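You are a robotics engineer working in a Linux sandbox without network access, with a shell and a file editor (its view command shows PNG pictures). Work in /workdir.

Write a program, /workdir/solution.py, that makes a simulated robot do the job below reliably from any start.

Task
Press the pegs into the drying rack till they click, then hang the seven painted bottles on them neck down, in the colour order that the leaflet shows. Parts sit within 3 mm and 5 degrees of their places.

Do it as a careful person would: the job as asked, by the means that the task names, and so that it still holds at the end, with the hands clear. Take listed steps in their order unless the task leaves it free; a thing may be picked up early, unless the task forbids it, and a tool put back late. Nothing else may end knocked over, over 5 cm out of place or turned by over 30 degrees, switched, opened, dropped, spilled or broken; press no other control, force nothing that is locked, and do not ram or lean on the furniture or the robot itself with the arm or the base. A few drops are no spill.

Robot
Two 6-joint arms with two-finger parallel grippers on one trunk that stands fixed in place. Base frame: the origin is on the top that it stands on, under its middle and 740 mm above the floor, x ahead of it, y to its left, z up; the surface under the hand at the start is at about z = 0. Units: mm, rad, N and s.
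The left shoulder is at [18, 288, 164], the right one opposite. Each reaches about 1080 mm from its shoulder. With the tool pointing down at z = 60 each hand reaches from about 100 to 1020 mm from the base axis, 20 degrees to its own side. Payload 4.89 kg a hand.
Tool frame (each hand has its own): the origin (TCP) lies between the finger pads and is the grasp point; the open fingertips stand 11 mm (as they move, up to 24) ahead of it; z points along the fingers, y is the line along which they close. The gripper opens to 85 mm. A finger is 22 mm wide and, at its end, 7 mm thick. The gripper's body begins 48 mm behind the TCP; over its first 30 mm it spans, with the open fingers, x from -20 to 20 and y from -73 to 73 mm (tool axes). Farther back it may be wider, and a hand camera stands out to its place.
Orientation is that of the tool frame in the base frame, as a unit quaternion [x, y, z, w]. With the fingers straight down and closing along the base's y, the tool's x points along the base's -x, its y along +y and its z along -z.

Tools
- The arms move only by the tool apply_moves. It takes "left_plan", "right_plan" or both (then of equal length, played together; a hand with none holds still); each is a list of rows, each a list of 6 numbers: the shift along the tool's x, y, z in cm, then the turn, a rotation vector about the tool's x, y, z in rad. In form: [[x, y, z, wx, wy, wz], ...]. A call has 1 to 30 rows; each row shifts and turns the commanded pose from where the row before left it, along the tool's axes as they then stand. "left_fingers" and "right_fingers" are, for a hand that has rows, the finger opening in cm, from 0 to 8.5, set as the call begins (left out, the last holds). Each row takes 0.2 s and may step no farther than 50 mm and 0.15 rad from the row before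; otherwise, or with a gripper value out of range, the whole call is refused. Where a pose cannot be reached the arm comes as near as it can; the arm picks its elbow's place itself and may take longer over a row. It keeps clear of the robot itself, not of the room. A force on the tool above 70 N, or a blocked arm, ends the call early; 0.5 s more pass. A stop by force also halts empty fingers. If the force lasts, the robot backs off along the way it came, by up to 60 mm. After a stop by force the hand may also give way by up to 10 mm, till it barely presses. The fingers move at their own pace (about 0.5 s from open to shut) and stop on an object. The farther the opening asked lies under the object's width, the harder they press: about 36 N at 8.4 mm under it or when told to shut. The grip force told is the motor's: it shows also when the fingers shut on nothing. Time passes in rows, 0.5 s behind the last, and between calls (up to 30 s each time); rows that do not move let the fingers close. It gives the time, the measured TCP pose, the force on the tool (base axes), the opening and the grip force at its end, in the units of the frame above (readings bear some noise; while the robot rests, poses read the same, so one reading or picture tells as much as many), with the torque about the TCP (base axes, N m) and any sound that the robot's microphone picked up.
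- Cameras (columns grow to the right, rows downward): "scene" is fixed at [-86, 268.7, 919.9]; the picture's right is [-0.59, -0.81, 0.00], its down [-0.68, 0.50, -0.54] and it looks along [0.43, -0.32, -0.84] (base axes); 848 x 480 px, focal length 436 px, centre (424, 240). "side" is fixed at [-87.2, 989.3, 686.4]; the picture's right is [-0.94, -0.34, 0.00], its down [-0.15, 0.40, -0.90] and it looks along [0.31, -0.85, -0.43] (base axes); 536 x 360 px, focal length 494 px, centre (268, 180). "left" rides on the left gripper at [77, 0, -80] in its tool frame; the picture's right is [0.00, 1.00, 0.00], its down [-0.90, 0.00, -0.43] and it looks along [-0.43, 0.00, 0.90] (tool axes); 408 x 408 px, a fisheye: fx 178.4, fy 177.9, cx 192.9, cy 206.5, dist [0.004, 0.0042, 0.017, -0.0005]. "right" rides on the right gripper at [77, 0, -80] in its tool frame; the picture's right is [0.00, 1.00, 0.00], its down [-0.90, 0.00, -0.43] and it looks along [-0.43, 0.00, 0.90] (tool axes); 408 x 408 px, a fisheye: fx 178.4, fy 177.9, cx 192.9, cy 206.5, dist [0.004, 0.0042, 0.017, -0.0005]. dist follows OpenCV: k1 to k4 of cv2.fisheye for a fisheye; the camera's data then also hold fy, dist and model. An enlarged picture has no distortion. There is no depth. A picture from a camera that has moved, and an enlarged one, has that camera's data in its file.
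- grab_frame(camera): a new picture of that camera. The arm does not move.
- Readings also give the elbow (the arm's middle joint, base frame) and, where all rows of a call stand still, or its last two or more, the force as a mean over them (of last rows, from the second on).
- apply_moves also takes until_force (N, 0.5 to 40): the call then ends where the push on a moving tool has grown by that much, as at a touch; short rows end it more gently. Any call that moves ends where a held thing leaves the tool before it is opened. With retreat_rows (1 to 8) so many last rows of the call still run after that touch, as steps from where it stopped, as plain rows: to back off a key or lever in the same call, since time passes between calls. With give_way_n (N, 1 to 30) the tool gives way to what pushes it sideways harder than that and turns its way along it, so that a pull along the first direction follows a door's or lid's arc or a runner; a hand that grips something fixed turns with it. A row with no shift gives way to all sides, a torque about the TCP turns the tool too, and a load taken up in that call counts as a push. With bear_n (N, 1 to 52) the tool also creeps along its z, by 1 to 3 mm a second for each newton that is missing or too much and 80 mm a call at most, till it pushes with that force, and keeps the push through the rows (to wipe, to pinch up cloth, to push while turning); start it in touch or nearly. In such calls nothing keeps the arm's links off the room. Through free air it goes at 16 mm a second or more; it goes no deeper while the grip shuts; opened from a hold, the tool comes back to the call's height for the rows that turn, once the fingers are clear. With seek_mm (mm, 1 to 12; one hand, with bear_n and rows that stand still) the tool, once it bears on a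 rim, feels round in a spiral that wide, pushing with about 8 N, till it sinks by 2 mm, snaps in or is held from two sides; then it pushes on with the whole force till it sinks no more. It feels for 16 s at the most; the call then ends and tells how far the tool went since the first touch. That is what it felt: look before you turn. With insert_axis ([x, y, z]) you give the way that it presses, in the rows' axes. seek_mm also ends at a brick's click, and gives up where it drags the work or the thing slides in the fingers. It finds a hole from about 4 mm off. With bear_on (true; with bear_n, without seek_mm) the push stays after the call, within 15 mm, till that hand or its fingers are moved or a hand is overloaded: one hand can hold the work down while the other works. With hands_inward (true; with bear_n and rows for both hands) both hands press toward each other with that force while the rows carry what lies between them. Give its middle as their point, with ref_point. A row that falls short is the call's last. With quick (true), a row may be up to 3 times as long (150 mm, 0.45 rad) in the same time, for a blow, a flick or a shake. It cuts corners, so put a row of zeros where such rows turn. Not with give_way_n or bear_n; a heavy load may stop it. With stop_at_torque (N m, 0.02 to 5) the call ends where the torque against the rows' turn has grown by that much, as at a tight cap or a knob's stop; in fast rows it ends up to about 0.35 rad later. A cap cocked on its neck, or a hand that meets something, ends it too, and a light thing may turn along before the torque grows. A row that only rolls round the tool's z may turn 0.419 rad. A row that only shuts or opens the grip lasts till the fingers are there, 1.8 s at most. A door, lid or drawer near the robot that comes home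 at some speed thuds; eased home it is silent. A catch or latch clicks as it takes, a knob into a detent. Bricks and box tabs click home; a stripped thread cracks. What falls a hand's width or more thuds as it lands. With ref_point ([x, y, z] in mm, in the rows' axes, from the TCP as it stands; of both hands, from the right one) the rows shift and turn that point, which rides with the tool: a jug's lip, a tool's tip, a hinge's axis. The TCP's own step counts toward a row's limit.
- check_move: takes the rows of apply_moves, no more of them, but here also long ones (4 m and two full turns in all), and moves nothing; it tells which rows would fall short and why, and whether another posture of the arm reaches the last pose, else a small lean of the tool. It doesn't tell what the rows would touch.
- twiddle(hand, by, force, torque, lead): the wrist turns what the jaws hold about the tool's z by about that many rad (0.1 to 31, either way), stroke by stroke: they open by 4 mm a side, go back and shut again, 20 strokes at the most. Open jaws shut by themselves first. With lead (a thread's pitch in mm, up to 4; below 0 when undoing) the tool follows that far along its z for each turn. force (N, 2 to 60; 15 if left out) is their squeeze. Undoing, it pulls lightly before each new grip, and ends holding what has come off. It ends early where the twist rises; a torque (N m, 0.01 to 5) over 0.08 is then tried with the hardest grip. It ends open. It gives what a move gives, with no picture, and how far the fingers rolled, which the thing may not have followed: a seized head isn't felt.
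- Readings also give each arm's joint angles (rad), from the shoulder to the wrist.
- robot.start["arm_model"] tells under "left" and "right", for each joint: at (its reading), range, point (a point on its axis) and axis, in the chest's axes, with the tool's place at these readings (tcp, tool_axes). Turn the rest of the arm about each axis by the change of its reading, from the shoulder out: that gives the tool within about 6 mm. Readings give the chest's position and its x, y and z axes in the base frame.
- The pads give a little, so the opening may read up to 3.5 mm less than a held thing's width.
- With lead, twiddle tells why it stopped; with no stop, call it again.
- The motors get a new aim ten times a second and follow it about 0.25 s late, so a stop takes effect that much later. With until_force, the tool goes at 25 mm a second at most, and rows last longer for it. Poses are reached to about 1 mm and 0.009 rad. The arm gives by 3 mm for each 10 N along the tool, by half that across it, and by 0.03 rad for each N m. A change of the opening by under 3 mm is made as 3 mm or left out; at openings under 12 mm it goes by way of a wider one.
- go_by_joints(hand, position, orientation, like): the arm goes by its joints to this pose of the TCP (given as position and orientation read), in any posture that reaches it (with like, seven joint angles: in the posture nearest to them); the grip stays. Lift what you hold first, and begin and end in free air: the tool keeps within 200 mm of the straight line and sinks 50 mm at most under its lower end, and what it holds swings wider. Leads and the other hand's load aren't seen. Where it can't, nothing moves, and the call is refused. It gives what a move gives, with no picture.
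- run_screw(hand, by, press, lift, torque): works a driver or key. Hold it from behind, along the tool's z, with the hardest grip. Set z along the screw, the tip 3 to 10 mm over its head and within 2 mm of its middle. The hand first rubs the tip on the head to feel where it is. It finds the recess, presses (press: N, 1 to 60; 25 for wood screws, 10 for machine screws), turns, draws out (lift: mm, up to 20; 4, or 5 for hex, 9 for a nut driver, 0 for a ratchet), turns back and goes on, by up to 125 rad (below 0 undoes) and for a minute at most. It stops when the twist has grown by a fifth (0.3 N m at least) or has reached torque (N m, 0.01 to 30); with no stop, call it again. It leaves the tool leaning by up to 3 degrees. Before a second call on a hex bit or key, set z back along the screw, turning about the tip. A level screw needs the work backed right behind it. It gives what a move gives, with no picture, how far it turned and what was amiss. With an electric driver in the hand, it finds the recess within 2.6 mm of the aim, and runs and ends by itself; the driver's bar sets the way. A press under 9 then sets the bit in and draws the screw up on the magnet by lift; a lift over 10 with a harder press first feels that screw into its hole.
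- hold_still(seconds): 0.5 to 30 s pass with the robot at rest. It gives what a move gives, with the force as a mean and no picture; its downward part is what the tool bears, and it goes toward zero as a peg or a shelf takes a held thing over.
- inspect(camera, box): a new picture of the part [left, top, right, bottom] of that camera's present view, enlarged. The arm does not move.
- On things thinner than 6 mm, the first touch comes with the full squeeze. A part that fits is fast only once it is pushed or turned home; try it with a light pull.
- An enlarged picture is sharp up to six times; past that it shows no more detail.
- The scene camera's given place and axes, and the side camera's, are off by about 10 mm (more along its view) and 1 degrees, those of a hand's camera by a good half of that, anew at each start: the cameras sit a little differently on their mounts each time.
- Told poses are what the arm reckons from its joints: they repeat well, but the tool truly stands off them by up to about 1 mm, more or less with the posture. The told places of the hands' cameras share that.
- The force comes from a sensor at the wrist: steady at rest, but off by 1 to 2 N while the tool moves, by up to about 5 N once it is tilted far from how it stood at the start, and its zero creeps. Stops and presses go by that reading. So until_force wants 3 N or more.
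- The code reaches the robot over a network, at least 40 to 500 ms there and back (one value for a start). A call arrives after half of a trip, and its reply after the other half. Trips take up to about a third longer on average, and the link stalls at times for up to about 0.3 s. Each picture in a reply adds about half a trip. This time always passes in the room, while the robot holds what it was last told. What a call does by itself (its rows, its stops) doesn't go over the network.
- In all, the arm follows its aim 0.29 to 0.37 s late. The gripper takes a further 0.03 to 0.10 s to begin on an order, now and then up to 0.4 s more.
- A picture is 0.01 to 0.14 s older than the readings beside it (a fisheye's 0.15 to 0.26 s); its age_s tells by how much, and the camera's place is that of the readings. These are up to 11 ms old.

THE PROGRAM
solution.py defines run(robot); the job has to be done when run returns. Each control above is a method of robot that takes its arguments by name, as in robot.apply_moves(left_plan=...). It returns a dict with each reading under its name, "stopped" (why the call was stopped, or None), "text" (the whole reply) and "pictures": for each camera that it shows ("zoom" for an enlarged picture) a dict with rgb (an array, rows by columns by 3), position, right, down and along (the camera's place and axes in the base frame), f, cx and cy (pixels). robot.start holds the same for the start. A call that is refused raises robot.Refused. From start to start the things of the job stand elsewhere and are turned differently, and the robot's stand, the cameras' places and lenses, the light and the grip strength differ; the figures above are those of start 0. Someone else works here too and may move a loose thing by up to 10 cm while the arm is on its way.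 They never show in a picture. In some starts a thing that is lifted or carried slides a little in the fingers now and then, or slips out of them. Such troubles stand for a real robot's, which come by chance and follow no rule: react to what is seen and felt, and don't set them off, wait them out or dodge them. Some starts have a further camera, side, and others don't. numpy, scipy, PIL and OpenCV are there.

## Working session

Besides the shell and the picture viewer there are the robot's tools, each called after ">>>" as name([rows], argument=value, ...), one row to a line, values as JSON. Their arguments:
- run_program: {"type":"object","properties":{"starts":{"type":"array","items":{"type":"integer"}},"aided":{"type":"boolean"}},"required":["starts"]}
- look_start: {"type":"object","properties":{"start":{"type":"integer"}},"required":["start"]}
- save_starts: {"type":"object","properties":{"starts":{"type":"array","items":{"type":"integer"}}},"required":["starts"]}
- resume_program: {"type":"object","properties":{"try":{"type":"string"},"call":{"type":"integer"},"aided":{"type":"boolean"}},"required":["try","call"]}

Start 0 reads:
time: 0.0
left_position: [547.0, 124.6, 308.4]
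left_orientation: [0.0, 1.0, 0.0, 0.0]
left_wrist_force: [0.0, 0.0, 0.0]
left_torque: [0.0, 0.0, 0.0]
left_finger_gap: 85.2
left_gripper_force: 0.1
left_joint angles: [0.307, 0.15, 0.0, 1.508, 1.656, 1.571, 0.307]
left_elbow: [118.1, 393.9, 584.0]
right_position: [589.7, -360.0, 315.6]
right_orientation: [0.0, 1.0, 0.0, 0.0]
right_wrist_force: [0.0, 0.0, 0.0]
right_torque: [0.0, 0.0, 0.0]
right_finger_gap: 85.2
right_gripper_force: 0.1
right_joint angles: [-0.141, 0.059, 0.0, 1.59, 1.649, 1.571, -0.141]
right_elbow: [85.9, -417.1, 588.1]
chest position: [0.0, 0.1, 164.2]
chest axes: [[1.0, 0.0, 0.0], [0.0, 1.0, 0.0], [0.0, 0.0, 1.0]]
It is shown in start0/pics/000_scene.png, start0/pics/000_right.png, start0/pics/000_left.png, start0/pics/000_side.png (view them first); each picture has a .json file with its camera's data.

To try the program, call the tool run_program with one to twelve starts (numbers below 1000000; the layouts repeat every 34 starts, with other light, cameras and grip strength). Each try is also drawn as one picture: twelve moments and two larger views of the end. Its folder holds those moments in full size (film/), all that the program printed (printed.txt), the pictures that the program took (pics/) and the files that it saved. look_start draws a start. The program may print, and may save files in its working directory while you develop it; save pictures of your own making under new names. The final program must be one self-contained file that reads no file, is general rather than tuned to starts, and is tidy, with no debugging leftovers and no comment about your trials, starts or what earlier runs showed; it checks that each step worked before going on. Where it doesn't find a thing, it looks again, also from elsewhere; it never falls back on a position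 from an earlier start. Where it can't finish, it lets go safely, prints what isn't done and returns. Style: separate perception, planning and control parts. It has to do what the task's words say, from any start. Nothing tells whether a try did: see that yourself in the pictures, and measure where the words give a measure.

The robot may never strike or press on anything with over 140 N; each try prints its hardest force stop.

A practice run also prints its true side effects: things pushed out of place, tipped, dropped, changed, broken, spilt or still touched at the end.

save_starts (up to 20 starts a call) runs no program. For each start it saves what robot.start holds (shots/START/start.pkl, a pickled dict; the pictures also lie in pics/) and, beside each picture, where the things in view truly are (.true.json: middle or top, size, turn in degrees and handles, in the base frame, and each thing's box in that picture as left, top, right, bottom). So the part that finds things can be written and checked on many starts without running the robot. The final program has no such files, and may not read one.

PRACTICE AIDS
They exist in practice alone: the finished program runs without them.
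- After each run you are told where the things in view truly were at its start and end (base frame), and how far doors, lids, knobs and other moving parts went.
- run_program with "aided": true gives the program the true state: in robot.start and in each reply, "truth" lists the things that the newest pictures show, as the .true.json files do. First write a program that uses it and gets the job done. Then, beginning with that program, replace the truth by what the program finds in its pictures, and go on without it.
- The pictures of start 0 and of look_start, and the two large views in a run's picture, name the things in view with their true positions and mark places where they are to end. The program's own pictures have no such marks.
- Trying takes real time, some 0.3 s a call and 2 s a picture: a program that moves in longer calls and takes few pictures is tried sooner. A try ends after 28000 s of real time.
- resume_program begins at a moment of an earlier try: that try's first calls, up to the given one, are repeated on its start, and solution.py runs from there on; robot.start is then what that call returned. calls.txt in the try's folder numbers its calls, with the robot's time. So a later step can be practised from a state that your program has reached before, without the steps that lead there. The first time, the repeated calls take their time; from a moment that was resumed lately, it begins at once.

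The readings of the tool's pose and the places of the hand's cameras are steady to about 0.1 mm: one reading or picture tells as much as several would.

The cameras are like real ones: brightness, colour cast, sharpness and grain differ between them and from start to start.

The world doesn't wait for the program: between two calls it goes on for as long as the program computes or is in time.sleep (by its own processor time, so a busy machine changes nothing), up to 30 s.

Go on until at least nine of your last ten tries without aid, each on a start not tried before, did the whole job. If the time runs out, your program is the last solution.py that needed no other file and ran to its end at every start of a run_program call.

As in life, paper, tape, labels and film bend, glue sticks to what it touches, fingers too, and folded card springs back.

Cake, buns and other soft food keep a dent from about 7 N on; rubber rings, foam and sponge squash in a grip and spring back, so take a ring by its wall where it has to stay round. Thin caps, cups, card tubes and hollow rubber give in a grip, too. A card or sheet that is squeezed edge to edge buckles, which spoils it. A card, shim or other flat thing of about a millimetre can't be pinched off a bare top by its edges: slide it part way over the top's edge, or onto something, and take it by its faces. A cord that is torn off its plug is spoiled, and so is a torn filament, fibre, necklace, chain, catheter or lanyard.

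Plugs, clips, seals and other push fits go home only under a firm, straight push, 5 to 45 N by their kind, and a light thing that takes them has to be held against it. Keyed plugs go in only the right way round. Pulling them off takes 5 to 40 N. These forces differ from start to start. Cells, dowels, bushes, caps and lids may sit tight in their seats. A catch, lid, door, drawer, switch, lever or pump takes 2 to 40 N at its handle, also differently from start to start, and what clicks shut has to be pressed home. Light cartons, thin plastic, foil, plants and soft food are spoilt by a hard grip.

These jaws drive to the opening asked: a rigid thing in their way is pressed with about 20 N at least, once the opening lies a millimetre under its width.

```bash
cd /workdir; ls -laR . | head -50; for f in start0/pics/*.json; do echo $f; cat $f; echo; done; nproc; free -g; python3 -c "import cv2, scipy, numpy; print(cv2.__version__, scipy.__version__, numpy.__version__)"; pip list 2>/dev/null
```

```text
.:
total 16
drwxr-xr-x  4 agent agent 4096 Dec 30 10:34 .
drwxr-xr-x 22 root  root  4096 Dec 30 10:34 ..
drwxr-xr-x  2 agent agent 4096 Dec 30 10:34 pics
drwxr-xr-x  3 agent agent 4096 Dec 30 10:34 start0

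./pics:
total 8
drwxr-xr-x 2 agent agent 4096 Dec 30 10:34 .
drwxr-xr-x 4 agent agent 4096 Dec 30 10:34 ..

./start0:
total 12
drwxr-xr-x 3 agent agent 4096 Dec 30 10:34 .
drwxr-xr-x 4 agent agent 4096 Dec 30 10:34 ..
drwxr-xr-x 2 agent agent 4096 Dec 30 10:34 pics

./start0/pics:
total 1388
drwxr-xr-x 2 agent agent   4096 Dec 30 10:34 .
drwxr-xr-x 3 agent agent   4096 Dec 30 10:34 ..
-rw-r--r-- 1 agent agent    266 Jan  1  1970 000_left.json
-rw-r--r-- 1 agent agent 236349 Jan  1  1970 000_left.png
-rw-r--r-- 1 agent agent    268 Jan  1  1970 000_right.json
-rw-r--r-- 1 agent agent 251448 Jan  1  1970 000_right.png
-rw-r--r-- 1 agent agent    195 Jan  1  1970 000_scene.json
-rw-r--r-- 1 agent agent 599812 Jan  1  1970 000_scene.png
-rw-r--r-- 1 agent agent    196 Jan  1  1970 000_side.json
-rw-r--r-- 1 agent agent 302695 Jan  1  1970 000_side.png
start0/pics/000_left.json
{"position": [471.3, 124.5, 389.2], "right": [0.0002, 1.0, 0.0006], "down": [0.9026, -0.0004, 0.4304], "along": [0.4304, 0.0005, -0.9026], "f": 178.4, "cx": 192.9, "cy": 206.5, "fy": 177.9, "dist": [0.004, 0.0042, 0.017, -0.0005], "model": "fisheye", "age_s": 0.202}
start0/pics/000_right.json
{"position": [512.1, -359.3, 396.3], "right": [-0.0001, 1.0, 0.0005], "down": [0.9025, -0.0001, 0.4306], "along": [0.4306, 0.0004, -0.9025], "f": 178.4, "cx": 192.9, "cy": 206.5, "fy": 177.9, "dist": [0.004, 0.0042, 0.017, -0.0005], "model": "fisheye", "age_s": 0.196}
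start0/pics/000_scene.json
{"position": [-86.0, 268.7, 919.9], "right": [-0.5881, -0.8088, 0.0], "down": [-0.682, 0.4959, -0.5376], "along": [0.4348, -0.3162, -0.8432], "f": 436.4, "cx": 424.0, "cy": 240.0, "age_s": 0.023}
start0/pics/000_side.json
{"position": [-87.2, 989.3, 686.4], "right": [-0.9397, -0.3421, 0.0], "down": [-0.1469, 0.4036, -0.9031], "along": [0.3089, -0.8486, -0.4295], "f": 494.5, "cx": 268.0, "cy": 180.0, "age_s": 0.033}
2
               total        used        free      shared  buff/cache   available
Mem:               3           0           3           0           0           3
Swap:              0           0           0
4.12.0 1.16.1 2.3.5
```

View /workdir/start0/pics/000_scene.png

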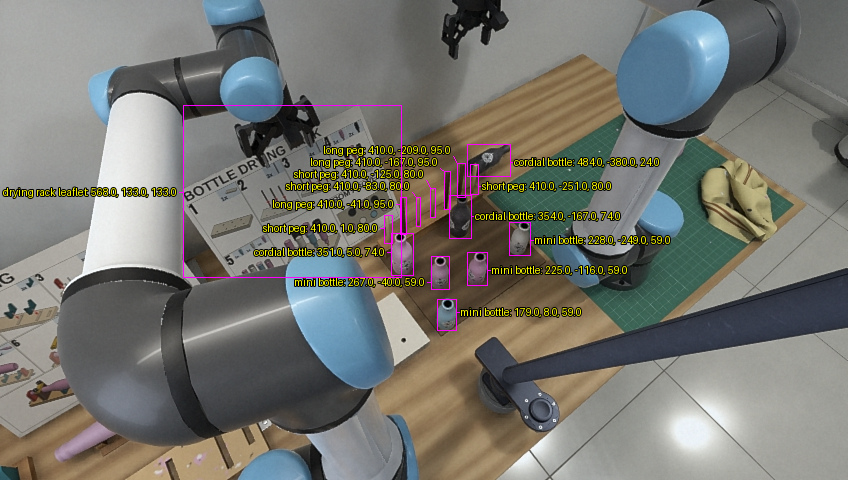

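View /workdir/start0/pics/000_right.png

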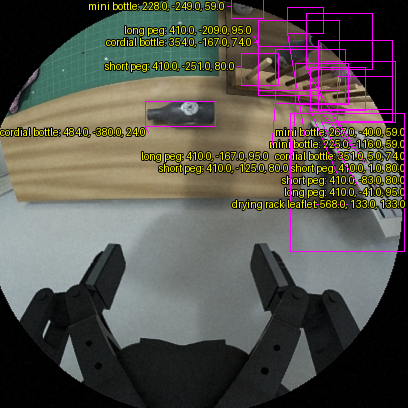

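View /workdir/start0/pics/000_left.png

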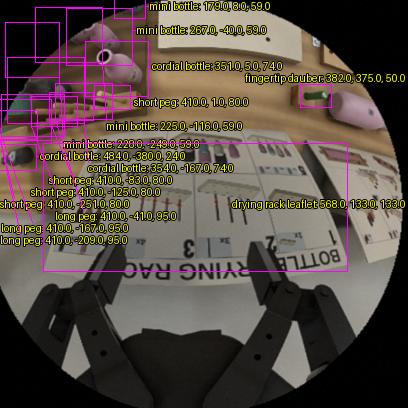

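View /workdir/start0/pics/000_side.png

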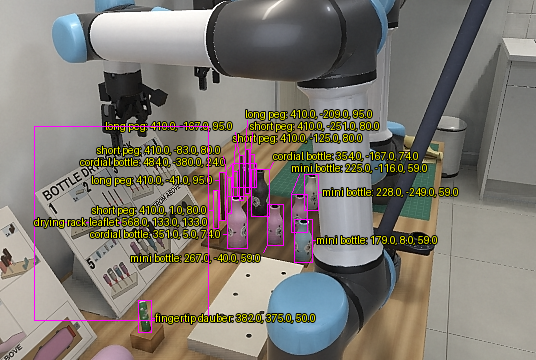

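>>> save_starts(starts=[0,1,2,3,4,5,6,7,8,9,10,11,12,13,14,15,16,17,18,19])

```text
shots/0: start.pkl, pics/000_scene.true.json, pics/000_right.true.json, pics/000_left.true.json, pics/000_side.true.json
shots/1: start.pkl, pics/000_scene.true.json, pics/000_right.true.json, pics/000_left.true.json, pics/000_side.true.json
shots/2: start.pkl, pics/000_scene.true.json, pics/000_right.true.json, pics/000_left.true.json, pics/000_side.true.json
shots/3: start.pkl, pics/000_scene.true.json, pics/000_right.true.json, pics/000_left.true.json, pics/000_side.true.json
shots/4: start.pkl, pics/000_scene.true.json, pics/000_right.true.json, pics/000_left.true.json, pics/000_side.true.json
shots/5: start.pkl, pics/000_scene.true.json, pics/000_right.true.json, pics/000_left.true.json, pics/000_side.true.json
shots/6: start.pkl, pics/000_scene.true.json, pics/000_right.true.json, pics/000_left.true.json, pics/000_side.true.json
shots/7: start.pkl, pics/000_scene.true.json, pics/000_right.true.json, pics/000_left.true.json, pics/000_side.true.json
shots/8: start.pkl, pics/000_scene.true.json, pics/000_right.true.json, pics/000_left.true.json, pics/000_side.true.json
shots/9: start.pkl, pics/000_scene.true.json, pics/000_right.true.json, pics/000_left.true.json, pics/000_side.true.json
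shots/10: start.pkl, pics/000_scene.true.json, pics/000_right.true.json, pics/000_left.true.json, pics/000_side.true.json
shots/11: start.pkl, pics/000_scene.true.json, pics/000_right.true.json, pics/000_left.true.json, pics/000_side.true.json
shots/12: start.pkl, pics/000_scene.true.json, pics/000_right.true.json, pics/000_left.true.json, pics/000_side.true.json
shots/13: start.pkl, pics/000_scene.true.json, pics/000_right.true.json, pics/000_left.true.json, pics/000_side.true.json
shots/14: start.pkl, pics/000_scene.true.json, pics/000_right.true.json, pics/000_left.true.json, pics/000_side.true.json
shots/15: start.pkl, pics/000_scene.true.json, pics/000_right.true.json, pics/000_left.true.json, pics/000_side.true.json
shots/16: start.pkl, pics/000_scene.true.json, pics/000_right.true.json, pics/000_left.true.json, pics/000_side.true.json
shots/17: start.pkl, pics/000_scene.true.json, pics/000_right.true.json, pics/000_left.true.json, pics/000_side.true.json
shots/18: start.pkl, pics/000_scene.true.json, pics/000_right.true.json, pics/000_left.true.json, pics/000_side.true.json
shots/19: start.pkl, pics/000_scene.true.json, pics/000_right.true.json, pics/000_left.true.json, pics/000_side.true.json
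```

>>> save_starts(starts=[20,21,22,23,24,25,26,27,28,29,30,31,32,33])

```text
shots/20: start.pkl, pics/000_scene.true.json, pics/000_right.true.json, pics/000_left.true.json, pics/000_side.true.json
shots/21: start.pkl, pics/000_scene.true.json, pics/000_right.true.json, pics/000_left.true.json, pics/000_side.true.json
shots/22: start.pkl, pics/000_scene.true.json, pics/000_right.true.json, pics/000_left.true.json, pics/000_side.true.json
shots/23: start.pkl, pics/000_scene.true.json, pics/000_right.true.json, pics/000_left.true.json, pics/000_side.true.json
shots/24: start.pkl, pics/000_scene.true.json, pics/000_right.true.json, pics/000_left.true.json, pics/000_side.true.json
shots/25: start.pkl, pics/000_scene.true.json, pics/000_right.true.json, pics/000_left.true.json, pics/000_side.true.json
shots/26: start.pkl, pics/000_scene.true.json, pics/000_right.true.json, pics/000_left.true.json, pics/000_side.true.json
shots/27: start.pkl, pics/000_scene.true.json, pics/000_right.true.json, pics/000_left.true.json, pics/000_side.true.json
shots/28: start.pkl, pics/000_scene.true.json, pics/000_right.true.json, pics/000_left.true.json, pics/000_side.true.json
shots/29: start.pkl, pics/000_scene.true.json, pics/000_right.true.json, pics/000_left.true.json, pics/000_side.true.json
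shots/30: start.pkl, pics/000_scene.true.json, pics/000_right.true.json, pics/000_left.true.json, pics/000_side.true.json
shots/31: start.pkl, pics/000_scene.true.json, pics/000_right.true.json, pics/000_left.true.json, pics/000_side.true.json
shots/32: start.pkl, pics/000_scene.true.json, pics/000_right.true.json, pics/000_left.true.json, pics/000_side.true.json
shots/33: start.pkl, pics/000_scene.true.json, pics/000_right.true.json, pics/000_left.true.json, pics/000_side.true.json
```

```bash
cd /workdir; ls; ls shots/0 shots/0/pics; cat shots/0/pics/000_scene.true.json; python3 -c "
import pickle
s=pickle.load(open('shots/0/start.pkl','rb'))
for k,v in s.items():
    if k=='pictures':
        for c,p in v.items(): print(c,{a:(b.shape if hasattr(b,'shape') else b) for a,b in p.items()})
    else: print(k,v)
"
```

```text
pics
shots
start0
shots/0:
pics
start.pkl

shots/0/pics:
000_left.json
000_left.png
000_left.true.json
000_right.json
000_right.png
000_right.true.json
000_scene.json
000_scene.png
000_scene.true.json
000_side.json
000_side.png
000_side.true.json
{"time_s": 0.0, "things": [{"name": "mini bottle", "centre": [267.0, -40.0, 59.0], "size": [40.0, 40.0, 100.0], "yaw": 2.0, "tilt": 0, "foot_top_z": [9.0, 109.0], "box": [431, 256, 449, 289]}, {"name": "mini bottle", "centre": [228.0, -249.0, 59.0], "size": [40.0, 40.0, 100.0], "yaw": -19.0, "tilt": 0, "foot_top_z": [9.0, 109.0], "box": [509, 222, 530, 255]}, {"name": "mini bottle", "centre": [179.0, 8.0, 59.0], "size": [40.0, 40.0, 100.0], "yaw": -117.0, "tilt": 0, "foot_top_z": [9.0, 109.0], "box": [437, 299, 456, 330]}, {"name": "mini bottle", "centre": [225.0, -116.0, 59.0], "size": [40.0, 40.0, 100.0], "yaw": 178.0, "tilt": 0, "foot_top_z": [9.0, 109.0], "box": [467, 252, 487, 285]}, {"name": "cordial bottle",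 "centre": [484.0, -380.0, 24.0], "size": [48.0, 48.0, 130.0], "yaw": -180.0, "tilt": 90, "foot_top_z": [-7.0, 55.0], "box": [467, 144, 510, 176]}, {"name": "cordial bottle", "centre": [351.0, 5.0, 74.0], "size": [48.0, 48.0, 130.0], "yaw": 22.0, "tilt": 0, "foot_top_z": [9.0, 139.0], "box": [391, 233, 413, 275]}, {"name": "cordial bottle", "centre": [354.0, -167.0, 74.0], "size": [48.0, 48.0, 130.0], "yaw": -78.0, "tilt": 0, "foot_top_z": [9.0, 139.0], "box": [449, 195, 471, 238]}, {"name": "short peg", "centre": [410.0, 1.0, 80.0], "size": [10.0, 10.0, 135.0], "yaw": -90.0, "tilt": 0, "foot_top_z": [12.0, 147.0], "box": [384, 215, 392, 243]}, {"name": "short peg", "centre": [410.0, -83.0, 80.0], "size": [10.0, 10.0, 135.0], "yaw": -90.0, "tilt": 0, "foot_top_z": [12.0, 147.0], "box": [416, 197, 420, 226]}, {"name": "short peg", "centre": [410.0, -125.0, 80.0], "size": [10.0, 10.0, 135.0], "yaw": -90.0, "tilt": 0, "foot_top_z": [12.0, 147.0], "box": [430, 188, 435, 217]}, {"name": "short peg", "centre": [410.0, -251.0, 80.0], "size": [10.0, 10.0, 135.0], "yaw": -90.0, "tilt": 0, "foot_top_z": [12.0, 147.0], "box": [470, 164, 478, 194]}, {"name": "long peg", "centre": [410.0, -41.0, 95.0], "size": [10.0, 10.0, 165.0], "yaw": -90.0, "tilt": 0, "foot_top_z": [12.0, 177.0], "box": [400, 197, 406, 234]}, {"name": "long peg", "centre": [410.0, -167.0, 95.0], "size": [10.0, 10.0, 165.0], "yaw": -90.0, "tilt": 0, "foot_top_z": [12.0, 177.0], "box": [444, 171, 450, 209]}, {"name": "long peg", "centre": [410.0, -209.0, 95.0], "size": [10.0, 10.0, 165.0], "yaw": -90.0, "tilt": 0, "foot_top_z": [12.0, 177.0], "box": [457, 163, 465, 197]}, {"name": "drying rack leaflet", "centre": [568.0, 133.0, 133.0], "size": [420.0, 193.0, 265.0], "yaw": -89.0, "tilt": 0, "foot_top_z": [0.0, 265.0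], "box": [183, 105, 401, 277]}, {"name": "fingertip dauber", "centre": [382.0, 375.0, 50.0], "size": [16.0, 16.0, 92.0], "yaw": -90.0, "tilt": 2, "foot_top_z": [4.0, 96.0]}]}stopped None
text time: 0.0
left_position: [547.0, 124.6, 308.4]
left_orientation: [0.0, 1.0, 0.0, 0.0]
left_wrist_force: [0.0, 0.0, 0.0]
left_torque: [0.0, 0.0, 0.0]
left_finger_gap: 85.2
left_gripper_force: 0.1
left_joint angles: [0.307, 0.15, 0.0, 1.508, 1.656, 1.571, 0.307]
left_elbow: [118.1, 393.9, 584.0]
right_position: [589.7, -360.0, 315.6]
right_orientation: [0.0, 1.0, 0.0, 0.0]
right_wrist_force: [0.0, 0.0, 0.0]
right_torque: [0.0, 0.0, 0.0]
right_finger_gap: 85.2
right_gripper_force: 0.1
right_joint angles: [-0.141, 0.059, 0.0, 1.59, 1.649, 1.571, -0.141]
right_elbow: [85.9, -417.1, 588.1]
chest position: [0.0, 0.1, 164.2]
chest axes: [[1.0, 0.0, 0.0], [0.0, 1.0, 0.0], [0.0, 0.0, 1.0]]
time 0.0
left_position [547.0, 124.6, 308.4]
left_orientation [0.0, 1.0, 0.0, 0.0]
left_wrist_force [0.0, 0.0, 0.0]
left_torque [0.0, 0.0, 0.0]
left_finger_gap 85.2
left_gripper_force 0.1
left_joint angles [0.307, 0.15, 0.0, 1.508, 1.656, 1.571, 0.307]
left_elbow [118.1, 393.9, 584.0]
right_position [589.7, -360.0, 315.6]
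right_orientation [0.0, 1.0, 0.0, 0.0]
right_wrist_force [0.0, 0.0, 0.0]
right_torque [0.0, 0.0, 0.0]
right_finger_gap 85.2
right_gripper_force 0.1
right_joint angles [-0.141, 0.059, 0.0, 1.59, 1.649, 1.571, -0.141]
right_elbow [85.9, -417.1, 588.1]
chest position [0.0, 0.1, 164.2]
chest axes [[1.0, 0.0, 0.0], [0.0, 1.0, 0.0], [0.0, 0.0, 1.0]]
scene {'position': (3,), 'right': (3,), 'down': (3,), 'along': (3,), 'f': 436.4, 'cx': 424.0, 'cy': 240.0, 'age_s': 0.023, 'rgb': (480, 848, 3)}
right {'position': (3,), 'right': (3,), 'down': (3,), 'along': (3,), 'f': 178.4, 'cx': 192.9, 'cy': 206.5, 'fy': 177.9, 'dist': (4,), 'model': 'fisheye', 'age_s': 0.196, 'rgb': (408, 408, 3)}
left {'position': (3,), 'right': (3,), 'down': (3,), 'along': (3,), 'f': 178.4, 'cx': 192.9, 'cy': 206.5, 'fy': 177.9, 'dist': (4,), 'model': 'fisheye', 'age_s': 0.202, 'rgb': (408, 408, 3)}
side {'position': (3,), 'right': (3,), 'down': (3,), 'along': (3,), 'f': 494.5, 'cx': 268.0, 'cy': 180.0, 'age_s': 0.033, 'rgb': (360, 536, 3)}
arm_model {'left': {'at': [0.3077, 0.1494, 0.0, 1.50779, 1.65684, 1.57097, 0.30805], 'range': [[-2.96706, 2.96706], [-1.65806, 1.95477], [0.0, 0.0], [0.03491, 2.86234], [-1.15192, 4.76475], [-2.96706, 2.96706], [-3.05433, 3.05433]], 'point': [[60.0, 420.0, 0.0], [18.2, 288.5, 0.0], [18.2, 288.5, 0.0], [118.2, 394.2, 420.3], [490.4, 275.9, 386.5], [451.9, 154.9, 386.5], [547.2, 124.6, 286.4]], 'axis': [[0.0, 0.0, -1.0], [0.3029, 0.953, 0.0], [0.0, 0.0, 0.0], [0.3029, 0.953, 0.0], [-0.3029, -0.953, 0.0], [0.953, -0.3029, -0.0004], [0.0003, -0.0003, 1.0]], 'slides': [False, False, False, False, False, False, False], 'tcp': [547.1, 124.6, 144.4], 'tool_axes': [[-1.0, -0.0003, 0.0003], [-0.0003, 1.0, 0.0003], [-0.0003, 0.0003, -1.0]]}, 'right': {'at': [-0.1412, 0.05882, 0.0, 1.58999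, 1.64881, 1.57097, -0.14137], 'range': [[-2.96706, 2.96706], [-1.65806, 1.95477], [0.0, 0.0], [0.03491, 2.86234], [-1.15192, 4.76475], [-2.96706, 2.96706], [-3.05433, 3.05433]], 'point': [[60.0, -420.0, 0.0], [79.4, -283.4, 0.0], [79.4, -283.4, 0.0], [85.7, -416.6, 424.3], [472.6, -471.6, 393.8], [490.5, -345.8, 393.8], [589.5, -359.9, 293.8]], 'axis': [[0.0, 0.0, 1.0], [0.1407, 0.99, 0.0], [0.0, 0.0, 0.0], [0.1407, 0.99, 0.0], [-0.1407, -0.99, 0.0], [-0.99, 0.1407, 0.0], [0.0, -0.0001, -1.0]], 'slides': [False, False, False, False, False, False, False], 'tcp': [589.5, -359.9, 151.7], 'tool_axes': [[-1.0, -0.0002, 0.0], [-0.0002, 1.0, -0.0001], [0.0, -0.0001, -1.0]]}}
```

```bash
cd /workdir; mkdir -p w; cat > w/mont.py <<'E'
import sys,cv2,numpy as np
def mont(files,out,cols,scale=1.0,labels=None):
    ims=[cv2.imread(f) if isinstance(f,str) else f for f in files]
    h=max(i.shape[0] for i in ims); w=max(i.shape[1] for i in ims)
    rows=(len(ims)+cols-1)//cols
    M=np.zeros((rows*h,cols*w,3),np.uint8)
    for k,i in enumerate(ims):
        i=i.copy()
        if labels: cv2.putText(i,str(labels[k]),(5,20),0,0.7,(0,255,255),2)
        M[k//cols*h:k//cols*h+i.shape[0],k%cols*w:k%cols*w+i.shape[1]]=i
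    if scale!=1: M=cv2.resize(M,None,fx=scale,fy=scale,interpolation=cv2.INTER_AREA if scale<1 else cv2.INTER_CUBIC)
    cv2.imwrite(out,M)
E
python3 -c "
import sys; sys.path.insert(0,'w')
from mont import *
mont(['shots/%d/pics/000_scene.png'%i for i in range(0,6)],'w/m0.png',2,1,list(range(0,6)))
mont(['shots/%d/pics/000_scene.png'%i for i in range(6,12)],'w/m1.png',2,1,list(range(6,12)))
"
python3 - <<'E'
import json,pickle
for s in range(34):
    th={}
    for c in ['scene','side','left','right']:
        try: t=json.load(open(f'/workdir/shots/{s}/pics/000_{c}.true.json'))['things']
        except: continue
        for x in t: th[(x['name'],tuple(x['centre']))]=x
    st=pickle.load(open(f'/workdir/shots/{s}/start.pkl','rb'))
    print('==',s,list(st['pictures']),st['left_position'],st['right_position'],st['chest position'])
    if s<6:
      for k,x in th.items(): print('   ',x['name'],x['centre'],x['size'],x['yaw'],x['tilt'],x['foot_top_z'],{a:b for a,b in x.items() if a not in('name','centre','size','yaw','tilt','foot_top_z','box')})
E
```

```text
== 0 ['scene', 'right', 'left', 'side'] [547.0, 124.6, 308.4] [589.7, -360.0, 315.6] [0.0, 0.1, 164.2]
    mini bottle [267.0, -40.0, 59.0] [40.0, 40.0, 100.0] 2.0 0 [9.0, 109.0] {}
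    mini bottle [228.0, -249.0, 59.0] [40.0, 40.0, 100.0] -19.0 0 [9.0, 109.0] {}
    mini bottle [179.0, 8.0, 59.0] [40.0, 40.0, 100.0] -117.0 0 [9.0, 109.0] {}
    mini bottle [225.0, -116.0, 59.0] [40.0, 40.0, 100.0] 178.0 0 [9.0, 109.0] {}
    cordial bottle [484.0, -380.0, 24.0] [48.0, 48.0, 130.0] -180.0 90 [-7.0, 55.0] {}
    cordial bottle [351.0, 5.0, 74.0] [48.0, 48.0, 130.0] 22.0 0 [9.0, 139.0] {}
    cordial bottle [354.0, -167.0, 74.0] [48.0, 48.0, 130.0] -78.0 0 [9.0, 139.0] {}
    short peg [410.0, 1.0, 80.0] [10.0, 10.0, 135.0] -90.0 0 [12.0, 147.0] {}
    short peg [410.0, -83.0, 80.0] [10.0, 10.0, 135.0] -90.0 0 [12.0, 147.0] {}
    short peg [410.0, -125.0, 80.0] [10.0, 10.0, 135.0] -90.0 0 [12.0, 147.0] {}
    short peg [410.0, -251.0, 80.0] [10.0, 10.0, 135.0] -90.0 0 [12.0, 147.0] {}
    long peg [410.0, -41.0, 95.0] [10.0, 10.0, 165.0] -90.0 0 [12.0, 177.0] {}
    long peg [410.0, -167.0, 95.0] [10.0, 10.0, 165.0] -90.0 0 [12.0, 177.0] {}
    long peg [410.0, -209.0, 95.0] [10.0, 10.0, 165.0] -90.0 0 [12.0, 177.0] {}
    drying rack leaflet [568.0, 133.0, 133.0] [420.0, 193.0, 265.0] -89.0 0 [0.0, 265.0] {}
    fingertip dauber [382.0, 375.0, 50.0] [16.0, 16.0, 92.0] -90.0 2 [4.0, 96.0] {}
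== 1 ['scene', 'right', 'left', 'side'] [622.9, 191.8, 255.9] [578.1, -296.0, 360.6] [0.1, -0.0, 164.0]
    mini bottle [235.0, -170.0, 59.0] [40.0, 40.0, 100.0] 1.0 0 [9.0, 109.0] {}
    mini bottle [310.0, -140.0, 59.0] [40.0, 40.0, 100.0] 130.0 0 [9.0, 109.0] {}
    mini bottle [149.0, 96.0, 20.0] [40.0, 40.0, 100.0] 91.0 90 [-6.0, 46.0] {}
    mini bottle [234.0, -75.0, 59.0] [40.0, 40.0, 100.0] 65.0 0 [9.0, 109.0] {}
    cordial bottle [527.0, -117.0, 65.0] [48.0, 48.0, 130.0] 14.0 0 [0.0, 130.0] {}
    cordial bottle [299.0, 81.0, 74.0] [48.0, 48.0, 130.0] 177.0 0 [9.0, 139.0] {}
    cordial bottle [475.0, -255.0, 65.0] [48.0, 48.0, 130.0] -100.0 0 [0.0, 130.0] {}
    short peg [460.0, 101.0, 80.0] [10.0, 10.0, 135.0] -90.0 0 [12.0, 147.0] {}
    short peg [460.0, 17.0, 80.0] [10.0, 10.0, 135.0] -90.0 0 [12.0, 147.0] {}
    short peg [460.0, -25.0, 80.0] [10.0, 10.0, 135.0] -90.0 0 [12.0, 147.0] {}
    short peg [460.0, -151.0, 80.0] [10.0, 10.0, 135.0] -90.0 0 [12.0, 147.0] {}
    long peg [460.0, 59.0, 95.0] [10.0, 10.0, 165.0] -90.0 0 [12.0, 177.0] {}
    long peg [460.0, -67.0, 95.0] [10.0, 10.0, 165.0] -90.0 0 [12.0, 177.0] {}
    long peg [460.0, -109.0, 95.0] [10.0, 10.0, 165.0] -90.0 0 [12.0, 177.0] {}
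    drying rack leaflet [607.0, 157.0, 133.0] [420.0, 193.0, 265.0] -90.0 0 [0.0, 265.0] {}
    fingertip dauber [431.0, 475.0, 50.0] [16.0, 16.0, 92.0] -90.0 2 [4.0, 96.0] {}
== 2 ['scene', 'right', 'left', 'side'] [540.8, 151.8, 358.8] [606.0, -292.9, 263.8] [0.2, 0.0, 164.1]
    mini bottle [142.0, -41.0, 19.0] [40.0, 40.0, 100.0] -91.0 91 [-6.0, 44.0] {}
    mini bottle [135.0, -103.0, 20.0] [40.0, 40.0, 100.0] 92.0 90 [-4.0, 44.0] {}
    mini bottle [212.0, 90.0, 59.0] [40.0, 40.0, 100.0] 87.0 0 [9.0, 109.0] {}
    mini bottle [262.0, -73.0, 59.0] [40.0, 40.0, 100.0] 177.0 0 [9.0, 109.0] {}
    cordial bottle [400.0, -56.0, 74.0] [48.0, 48.0, 130.0] 92.0 0 [9.0, 139.0] {}
    cordial bottle [362.0, 104.0, 74.0] [48.0, 48.0, 130.0] -29.0 0 [9.0, 139.0] {}
    cordial bottle [391.0, -258.0, 65.0] [48.0, 48.0, 130.0] -23.0 0 [0.0, 130.0] {}
    short peg [460.0, 101.0, 80.0] [10.0, 10.0, 135.0] -90.0 0 [12.0, 147.0] {}
    short peg [460.0, 17.0, 80.0] [10.0, 10.0, 135.0] -90.0 0 [12.0, 147.0] {}
    short peg [460.0, -25.0, 80.0] [10.0, 10.0, 135.0] -90.0 0 [12.0, 147.0] {}
    short peg [460.0, -151.0, 80.0] [10.0, 10.0, 135.0] -90.0 0 [12.0, 147.0] {}
    long peg [460.0, 59.0, 95.0] [10.0, 10.0, 165.0] -90.0 0 [12.0, 177.0] {}
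    long peg [460.0, -67.0, 95.0] [10.0, 10.0, 165.0] -90.0 0 [12.0, 177.0] {}
    long peg [460.0, -109.0, 95.0] [10.0, 10.0, 165.0] -90.0 0 [12.0, 177.0] {}
    drying rack leaflet [629.0, 236.0, 133.0] [420.0, 193.0, 265.0] -89.0 0 [0.0, 265.0] {}
    bottle board [350.0, -25.0, 22.0] [320.0, 280.0, 44.0] -90.0 0 [0.0, 44.0] {}
== 3 ['scene', 'right', 'left', 'side'] [553.5, 516.4, 267.7] [627.9, -81.4, 259.0] [0.0, -0.0, 164.0]
    mini bottle [212.0, 156.0, 59.0] [40.0, 40.0, 100.0] -122.0 0 [9.0, 109.0] {}
    mini bottle [234.0, -75.0, 59.0] [40.0, 40.0, 100.0] -159.0 0 [9.0, 109.0] {}
    mini bottle [214.0, 91.0, 59.0] [40.0, 40.0, 100.0] 173.0 0 [9.0, 109.0] {}
    mini bottle [382.0, 224.0, 59.0] [40.0, 40.0, 100.0] 85.0 0 [9.0, 109.0] {}
    cordial bottle [328.0, 74.0, 74.0] [48.0, 48.0, 130.0] -179.0 0 [9.0, 139.0] {}
    cordial bottle [283.0, 189.0, 74.0] [48.0, 48.0, 130.0] -85.0 0 [9.0, 139.0] {}
    cordial bottle [350.0, -136.0, 65.0] [48.0, 48.0, 130.0] 115.0 0 [0.0, 130.0] {}
    short peg [460.0, 201.0, 80.0] [10.0, 10.0, 135.0] -90.0 0 [12.0, 147.0] {}
    short peg [460.0, 117.0, 80.0] [10.0, 10.0, 135.0] -90.0 0 [12.0, 147.0] {}
    short peg [460.0, 75.0, 80.0] [10.0, 10.0, 135.0] -90.0 0 [12.0, 147.0] {}
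    short peg [460.0, -51.0, 80.0] [10.0, 10.0, 135.0] -90.0 0 [12.0, 147.0] {}
    long peg [460.0, 159.0, 95.0] [10.0, 10.0, 165.0] -90.0 0 [12.0, 177.0] {}
    long peg [460.0, 33.0, 95.0] [10.0, 10.0, 165.0] -90.0 0 [12.0, 177.0] {}
    long peg [460.0, -9.0, 95.0] [10.0, 10.0, 165.0] -90.0 0 [12.0, 177.0] {}
    fingertip dauber [432.0, 575.0, 50.0] [16.0, 16.0, 92.0] -90.0 2 [4.0, 96.0] {}
    drying rack leaflet [612.0, 344.0, 133.0] [420.0, 193.0, 265.0] -89.0 0 [0.0, 265.0] {}
== 4 ['scene', 'right', 'left', 'side'] [560.5, -0.7, 330.9] [398.6, -519.5, 339.2] [-0.1, 0.0, 163.9]
    mini bottle [250.0, -466.0, 59.0] [40.0, 40.0, 100.0] -90.0 0 [9.0, 109.0] {}
    mini bottle [254.0, -403.0, 59.0] [40.0, 40.0, 100.0] 141.0 0 [9.0, 109.0] {}
    mini bottle [298.0, -276.0, 59.0] [40.0, 40.0, 100.0] 162.0 0 [9.0, 109.0] {}
    mini bottle [138.0, -310.0, 20.0] [40.0, 40.0, 100.0] -87.0 90 [-4.0, 44.0] {}
    cordial bottle [325.0, -530.0, 74.0] [48.0, 48.0, 130.0] 175.0 0 [9.0, 139.0] {}
    cordial bottle [371.0, -298.0, 74.0] [48.0, 48.0, 130.0] -180.0 0 [9.0, 139.0] {}
    cordial bottle [373.0, -677.0, 65.0] [48.0, 48.0, 130.0] 121.0 0 [0.0, 130.0] {}
    short peg [460.0, -299.0, 80.0] [10.0, 10.0, 135.0] -90.0 0 [12.0, 147.0] {}
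    short peg [460.0, -383.0, 80.0] [10.0, 10.0, 135.0] -90.0 0 [12.0, 147.0] {}
    short peg [460.0, -425.0, 80.0] [10.0, 10.0, 135.0] -90.0 0 [12.0, 147.0] {}
    short peg [460.0, -551.0, 80.0] [10.0, 10.0, 135.0] -90.0 0 [12.0, 147.0] {}
    long peg [460.0, -341.0, 95.0] [10.0, 10.0, 165.0] -90.0 0 [12.0, 177.0] {}
    long peg [460.0, -467.0, 95.0] [10.0, 10.0, 165.0] -90.0 0 [12.0, 177.0] {}
    long peg [460.0, -509.0, 95.0] [10.0, 10.0, 165.0] -90.0 0 [12.0, 177.0] {}
    drying rack leaflet [614.0, -169.0, 133.0] [420.0, 193.0, 265.0] -92.0 0 [0.0, 265.0] {}
    fingertip dauber [432.0, 75.0, 50.0] [16.0, 16.0, 92.0] -90.0 2 [4.0, 96.0] {}
== 5 ['scene', 'right', 'left', 'side'] [473.9, -33.0, 292.8] [327.7, -507.9, 331.5] [0.1, 0.0, 164.0]
    mini bottle [254.0, -593.0, 59.0] [40.0, 40.0, 100.0] 46.0 0 [9.0, 109.0] {}
    mini bottle [392.0, -459.0, 59.0] [40.0, 40.0, 100.0] -167.0 0 [9.0, 109.0] {}
    mini bottle [227.0, -402.0, 59.0] [40.0, 40.0, 100.0] -123.0 0 [9.0, 109.0] {}
    mini bottle [277.0, -480.0, 59.0] [40.0, 40.0, 100.0] -26.0 0 [9.0, 109.0] {}
    cordial bottle [350.0, -660.0, 74.0] [48.0, 48.0, 130.0] 139.0 0 [9.0, 139.0] {}
    cordial bottle [332.0, -387.0, 74.0] [48.0, 48.0, 130.0] 67.0 0 [9.0, 139.0] {}
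    cordial bottle [396.0, -570.0, 74.0] [48.0, 48.0, 130.0] -13.0 0 [9.0, 139.0] {}
    short peg [460.0, -399.0, 80.0] [10.0, 10.0, 135.0] -90.0 0 [12.0, 147.0] {}
    short peg [460.0, -483.0, 80.0] [10.0, 10.0, 135.0] -90.0 0 [12.0, 147.0] {}
    short peg [460.0, -525.0, 80.0] [10.0, 10.0, 135.0] -90.0 0 [12.0, 147.0] {}
    short peg [460.0, -651.0, 80.0] [10.0, 10.0, 135.0] -90.0 0 [12.0, 147.0] {}
    long peg [460.0, -441.0, 95.0] [10.0, 10.0, 165.0] -90.0 0 [12.0, 177.0] {}
    long peg [460.0, -567.0, 95.0] [10.0, 10.0, 165.0] -90.0 0 [12.0, 177.0] {}
    long peg [460.0, -609.0, 95.0] [10.0, 10.0, 165.0] -90.0 0 [12.0, 177.0] {}
    fingertip dauber [432.0, -25.0, 50.0] [16.0, 16.0, 92.0] -90.0 2 [4.0, 96.0] {}
    bottle board [350.0, -525.0, 22.0] [320.0, 280.0, 44.0] -90.0 0 [0.0, 44.0] {}
== 6 ['scene', 'right', 'left', 'side'] [557.7, 62.4, 295.1] [585.6, -500.3, 360.5] [-0.1, -0.1, 164.0]
== 7 ['scene', 'right', 'left', 'side'] [559.1, 47.2, 306.5] [477.1, -371.7, 361.5] [-0.1, -0.1, 164.0]
== 8 ['scene', 'right', 'left', 'side'] [474.0, 30.1, 290.0] [474.7, -421.1, 303.8] [0.1, -0.0, 163.9]
== 9 ['scene', 'right', 'left', 'side'] [541.7, 273.0, 345.4] [526.4, -193.7, 346.1] [-0.2, -0.1, 164.0]
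== 10 ['scene', 'right', 'left', 'side'] [555.1, 81.5, 336.4] [571.3, -566.5, 362.0] [0.0, 0.0, 164.0]
== 11 ['scene', 'right', 'left', 'side'] [559.1, 45.7, 278.3] [573.9, -411.3, 297.1] [-0.0, 0.1, 163.8]
== 12 ['scene', 'right', 'left', 'side'] [539.0, 156.3, 363.1] [526.4, -194.4, 346.7] [0.0, -0.1, 164.0]
== 13 ['scene', 'right', 'left', 'side'] [541.7, 145.8, 336.3] [556.4, -384.9, 257.9] [-0.1, -0.2, 164.1]
== 14 ['scene', 'right', 'left', 'side'] [551.8, -100.7, 261.1] [347.9, -910.0, 305.1] [-0.1, 0.0, 164.0]
== 15 ['scene', 'right', 'left', 'side'] [383.7, -60.9, 302.7] [387.6, -463.3, 325.9] [0.1, -0.1, 164.0]
== 16 ['scene', 'right', 'left', 'side'] [549.6, 112.6, 330.2] [530.1, -317.6, 307.6] [-0.0, 0.1, 163.9]
== 17 ['scene', 'right', 'left', 'side'] [640.3, 94.6, 289.6] [508.5, -338.8, 258.9] [-0.0, -0.2, 163.9]
== 18 ['scene', 'right', 'left', 'side'] [560.9, 244.4, 352.1] [614.8, -216.2, 262.9] [-0.0, 0.1, 164.1]
== 19 ['scene', 'right', 'left', 'side'] [612.1, 215.3, 261.9] [513.1, -227.0, 263.4] [0.1, 0.1, 164.0]
== 20 ['scene', 'right', 'left', 'side'] [560.4, 21.2, 313.6] [561.9, -522.4, 338.1] [-0.1, 0.1, 163.8]
== 21 ['scene', 'right', 'left', 'side'] [388.0, -5.1, 363.2] [345.9, -840.1, 353.5] [0.1, -0.1, 164.2]
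== 22 ['scene', 'right', 'left', 'side'] [474.8, -5.2, 289.9] [588.9, -507.9, 317.3] [-0.2, 0.0, 163.9]
== 23 ['scene', 'right', 'left', 'side'] [474.7, -13.9, 262.4] [482.1, -531.3, 265.5] [-0.1, 0.2, 164.1]
== 24 ['scene', 'right', 'left', 'side'] [561.4, -20.0, 315.6] [521.7, -609.9, 365.3] [0.1, -0.2, 164.0]
== 25 ['scene', 'right', 'left', 'side'] [559.0, -45.8, 312.5] [291.5, -375.3, 350.1] [0.0, -0.0, 163.9]
== 26 ['scene', 'right', 'left', 'side'] [387.0, -37.2, 327.4] [521.1, -613.1, 363.3] [-0.1, 0.0, 164.1]
== 27 ['scene', 'right', 'left', 'side'] [543.4, 139.1, 262.3] [658.7, -404.6, 301.3] [0.1, -0.2, 164.0]
== 28 ['scene', 'right', 'left', 'side'] [559.1, 49.1, 271.1] [518.0, -523.6, 314.4] [0.1, 0.2, 164.0]
== 29 ['scene', 'right', 'left', 'side'] [622.8, 141.9, 255.4] [499.0, -255.6, 339.0] [0.1, 0.2, 164.1]
== 30 ['scene', 'right', 'left', 'side'] [473.3, -38.0, 258.6] [71.3, -638.6, 334.7] [-0.1, 0.1, 164.1]
== 31 ['scene', 'right', 'left', 'side'] [383.7, -62.3, 316.8] [165.2, -804.0, 305.6] [0.2, -0.0, 164.1]
== 32 ['scene', 'right', 'left', 'side'] [523.1, 203.6, 285.2] [671.1, -360.3, 264.8] [-0.0, 0.0, 164.1]
== 33 ['scene', 'right', 'left', 'side'] [387.9, -19.1, 352.9] [385.9, -407.6, 285.7] [-0.0, 0.0, 163.9]
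```

View /workdir/w/m0.png

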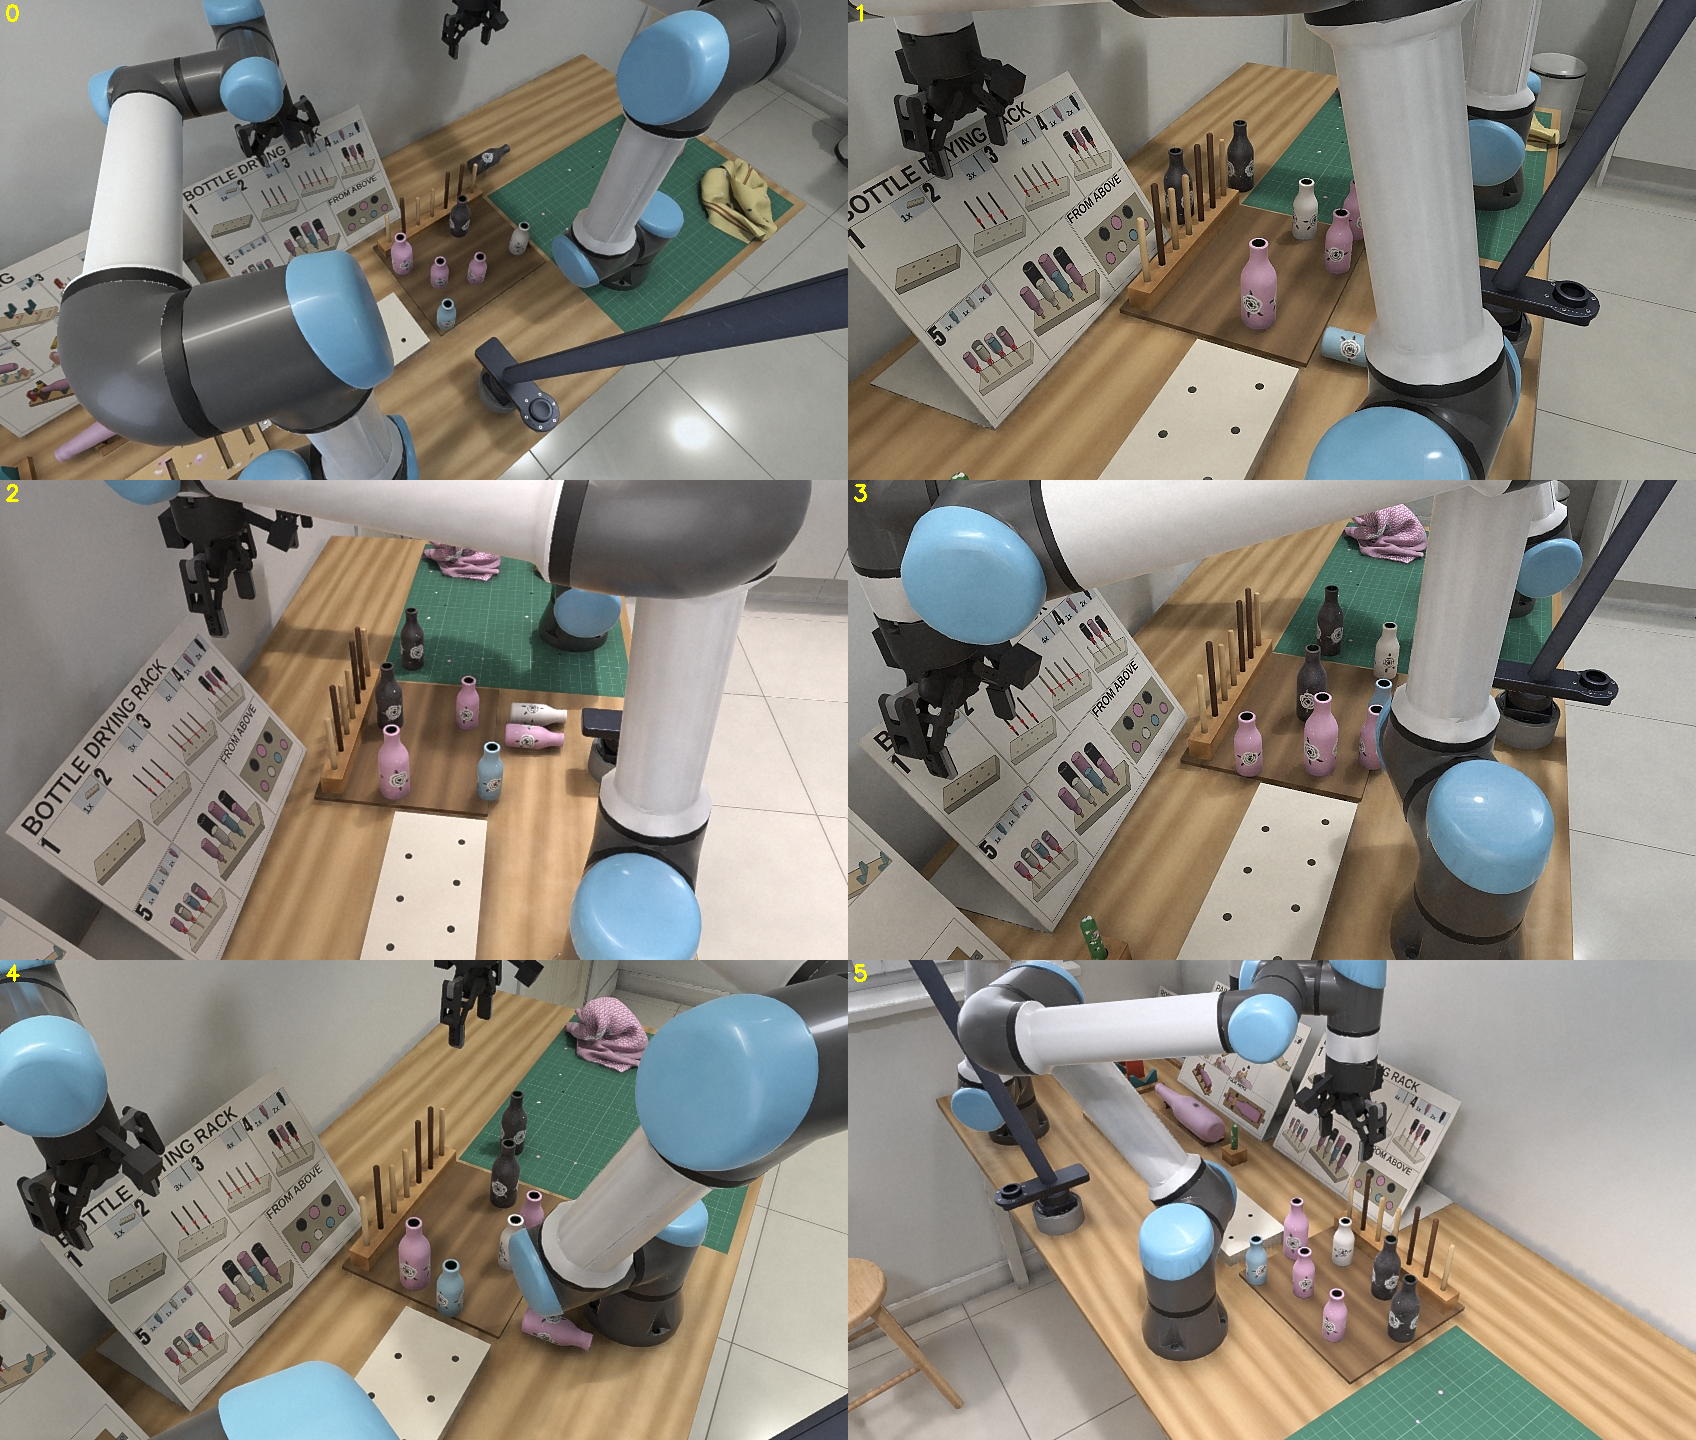

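```bash
cd /workdir; python3 -c "
import sys; sys.path.insert(0,'w')
from mont import *
mont(['shots/%d/pics/000_scene.png'%i for i in range(6,20)],'w/m1.png',3,0.75,list(range(6,20)))
mont(['shots/%d/pics/000_scene.png'%i for i in range(20,34)],'w/m2.png',3,0.75,list(range(20,34)))
i=cv2.imread('shots/1/pics/000_scene.png')[60:440,0:330]
cv2.imwrite('w/a.png',cv2.resize(i,None,fx=3,fy=3,interpolation=cv2.INTER_CUBIC))
"

```

```text
(no output)
```

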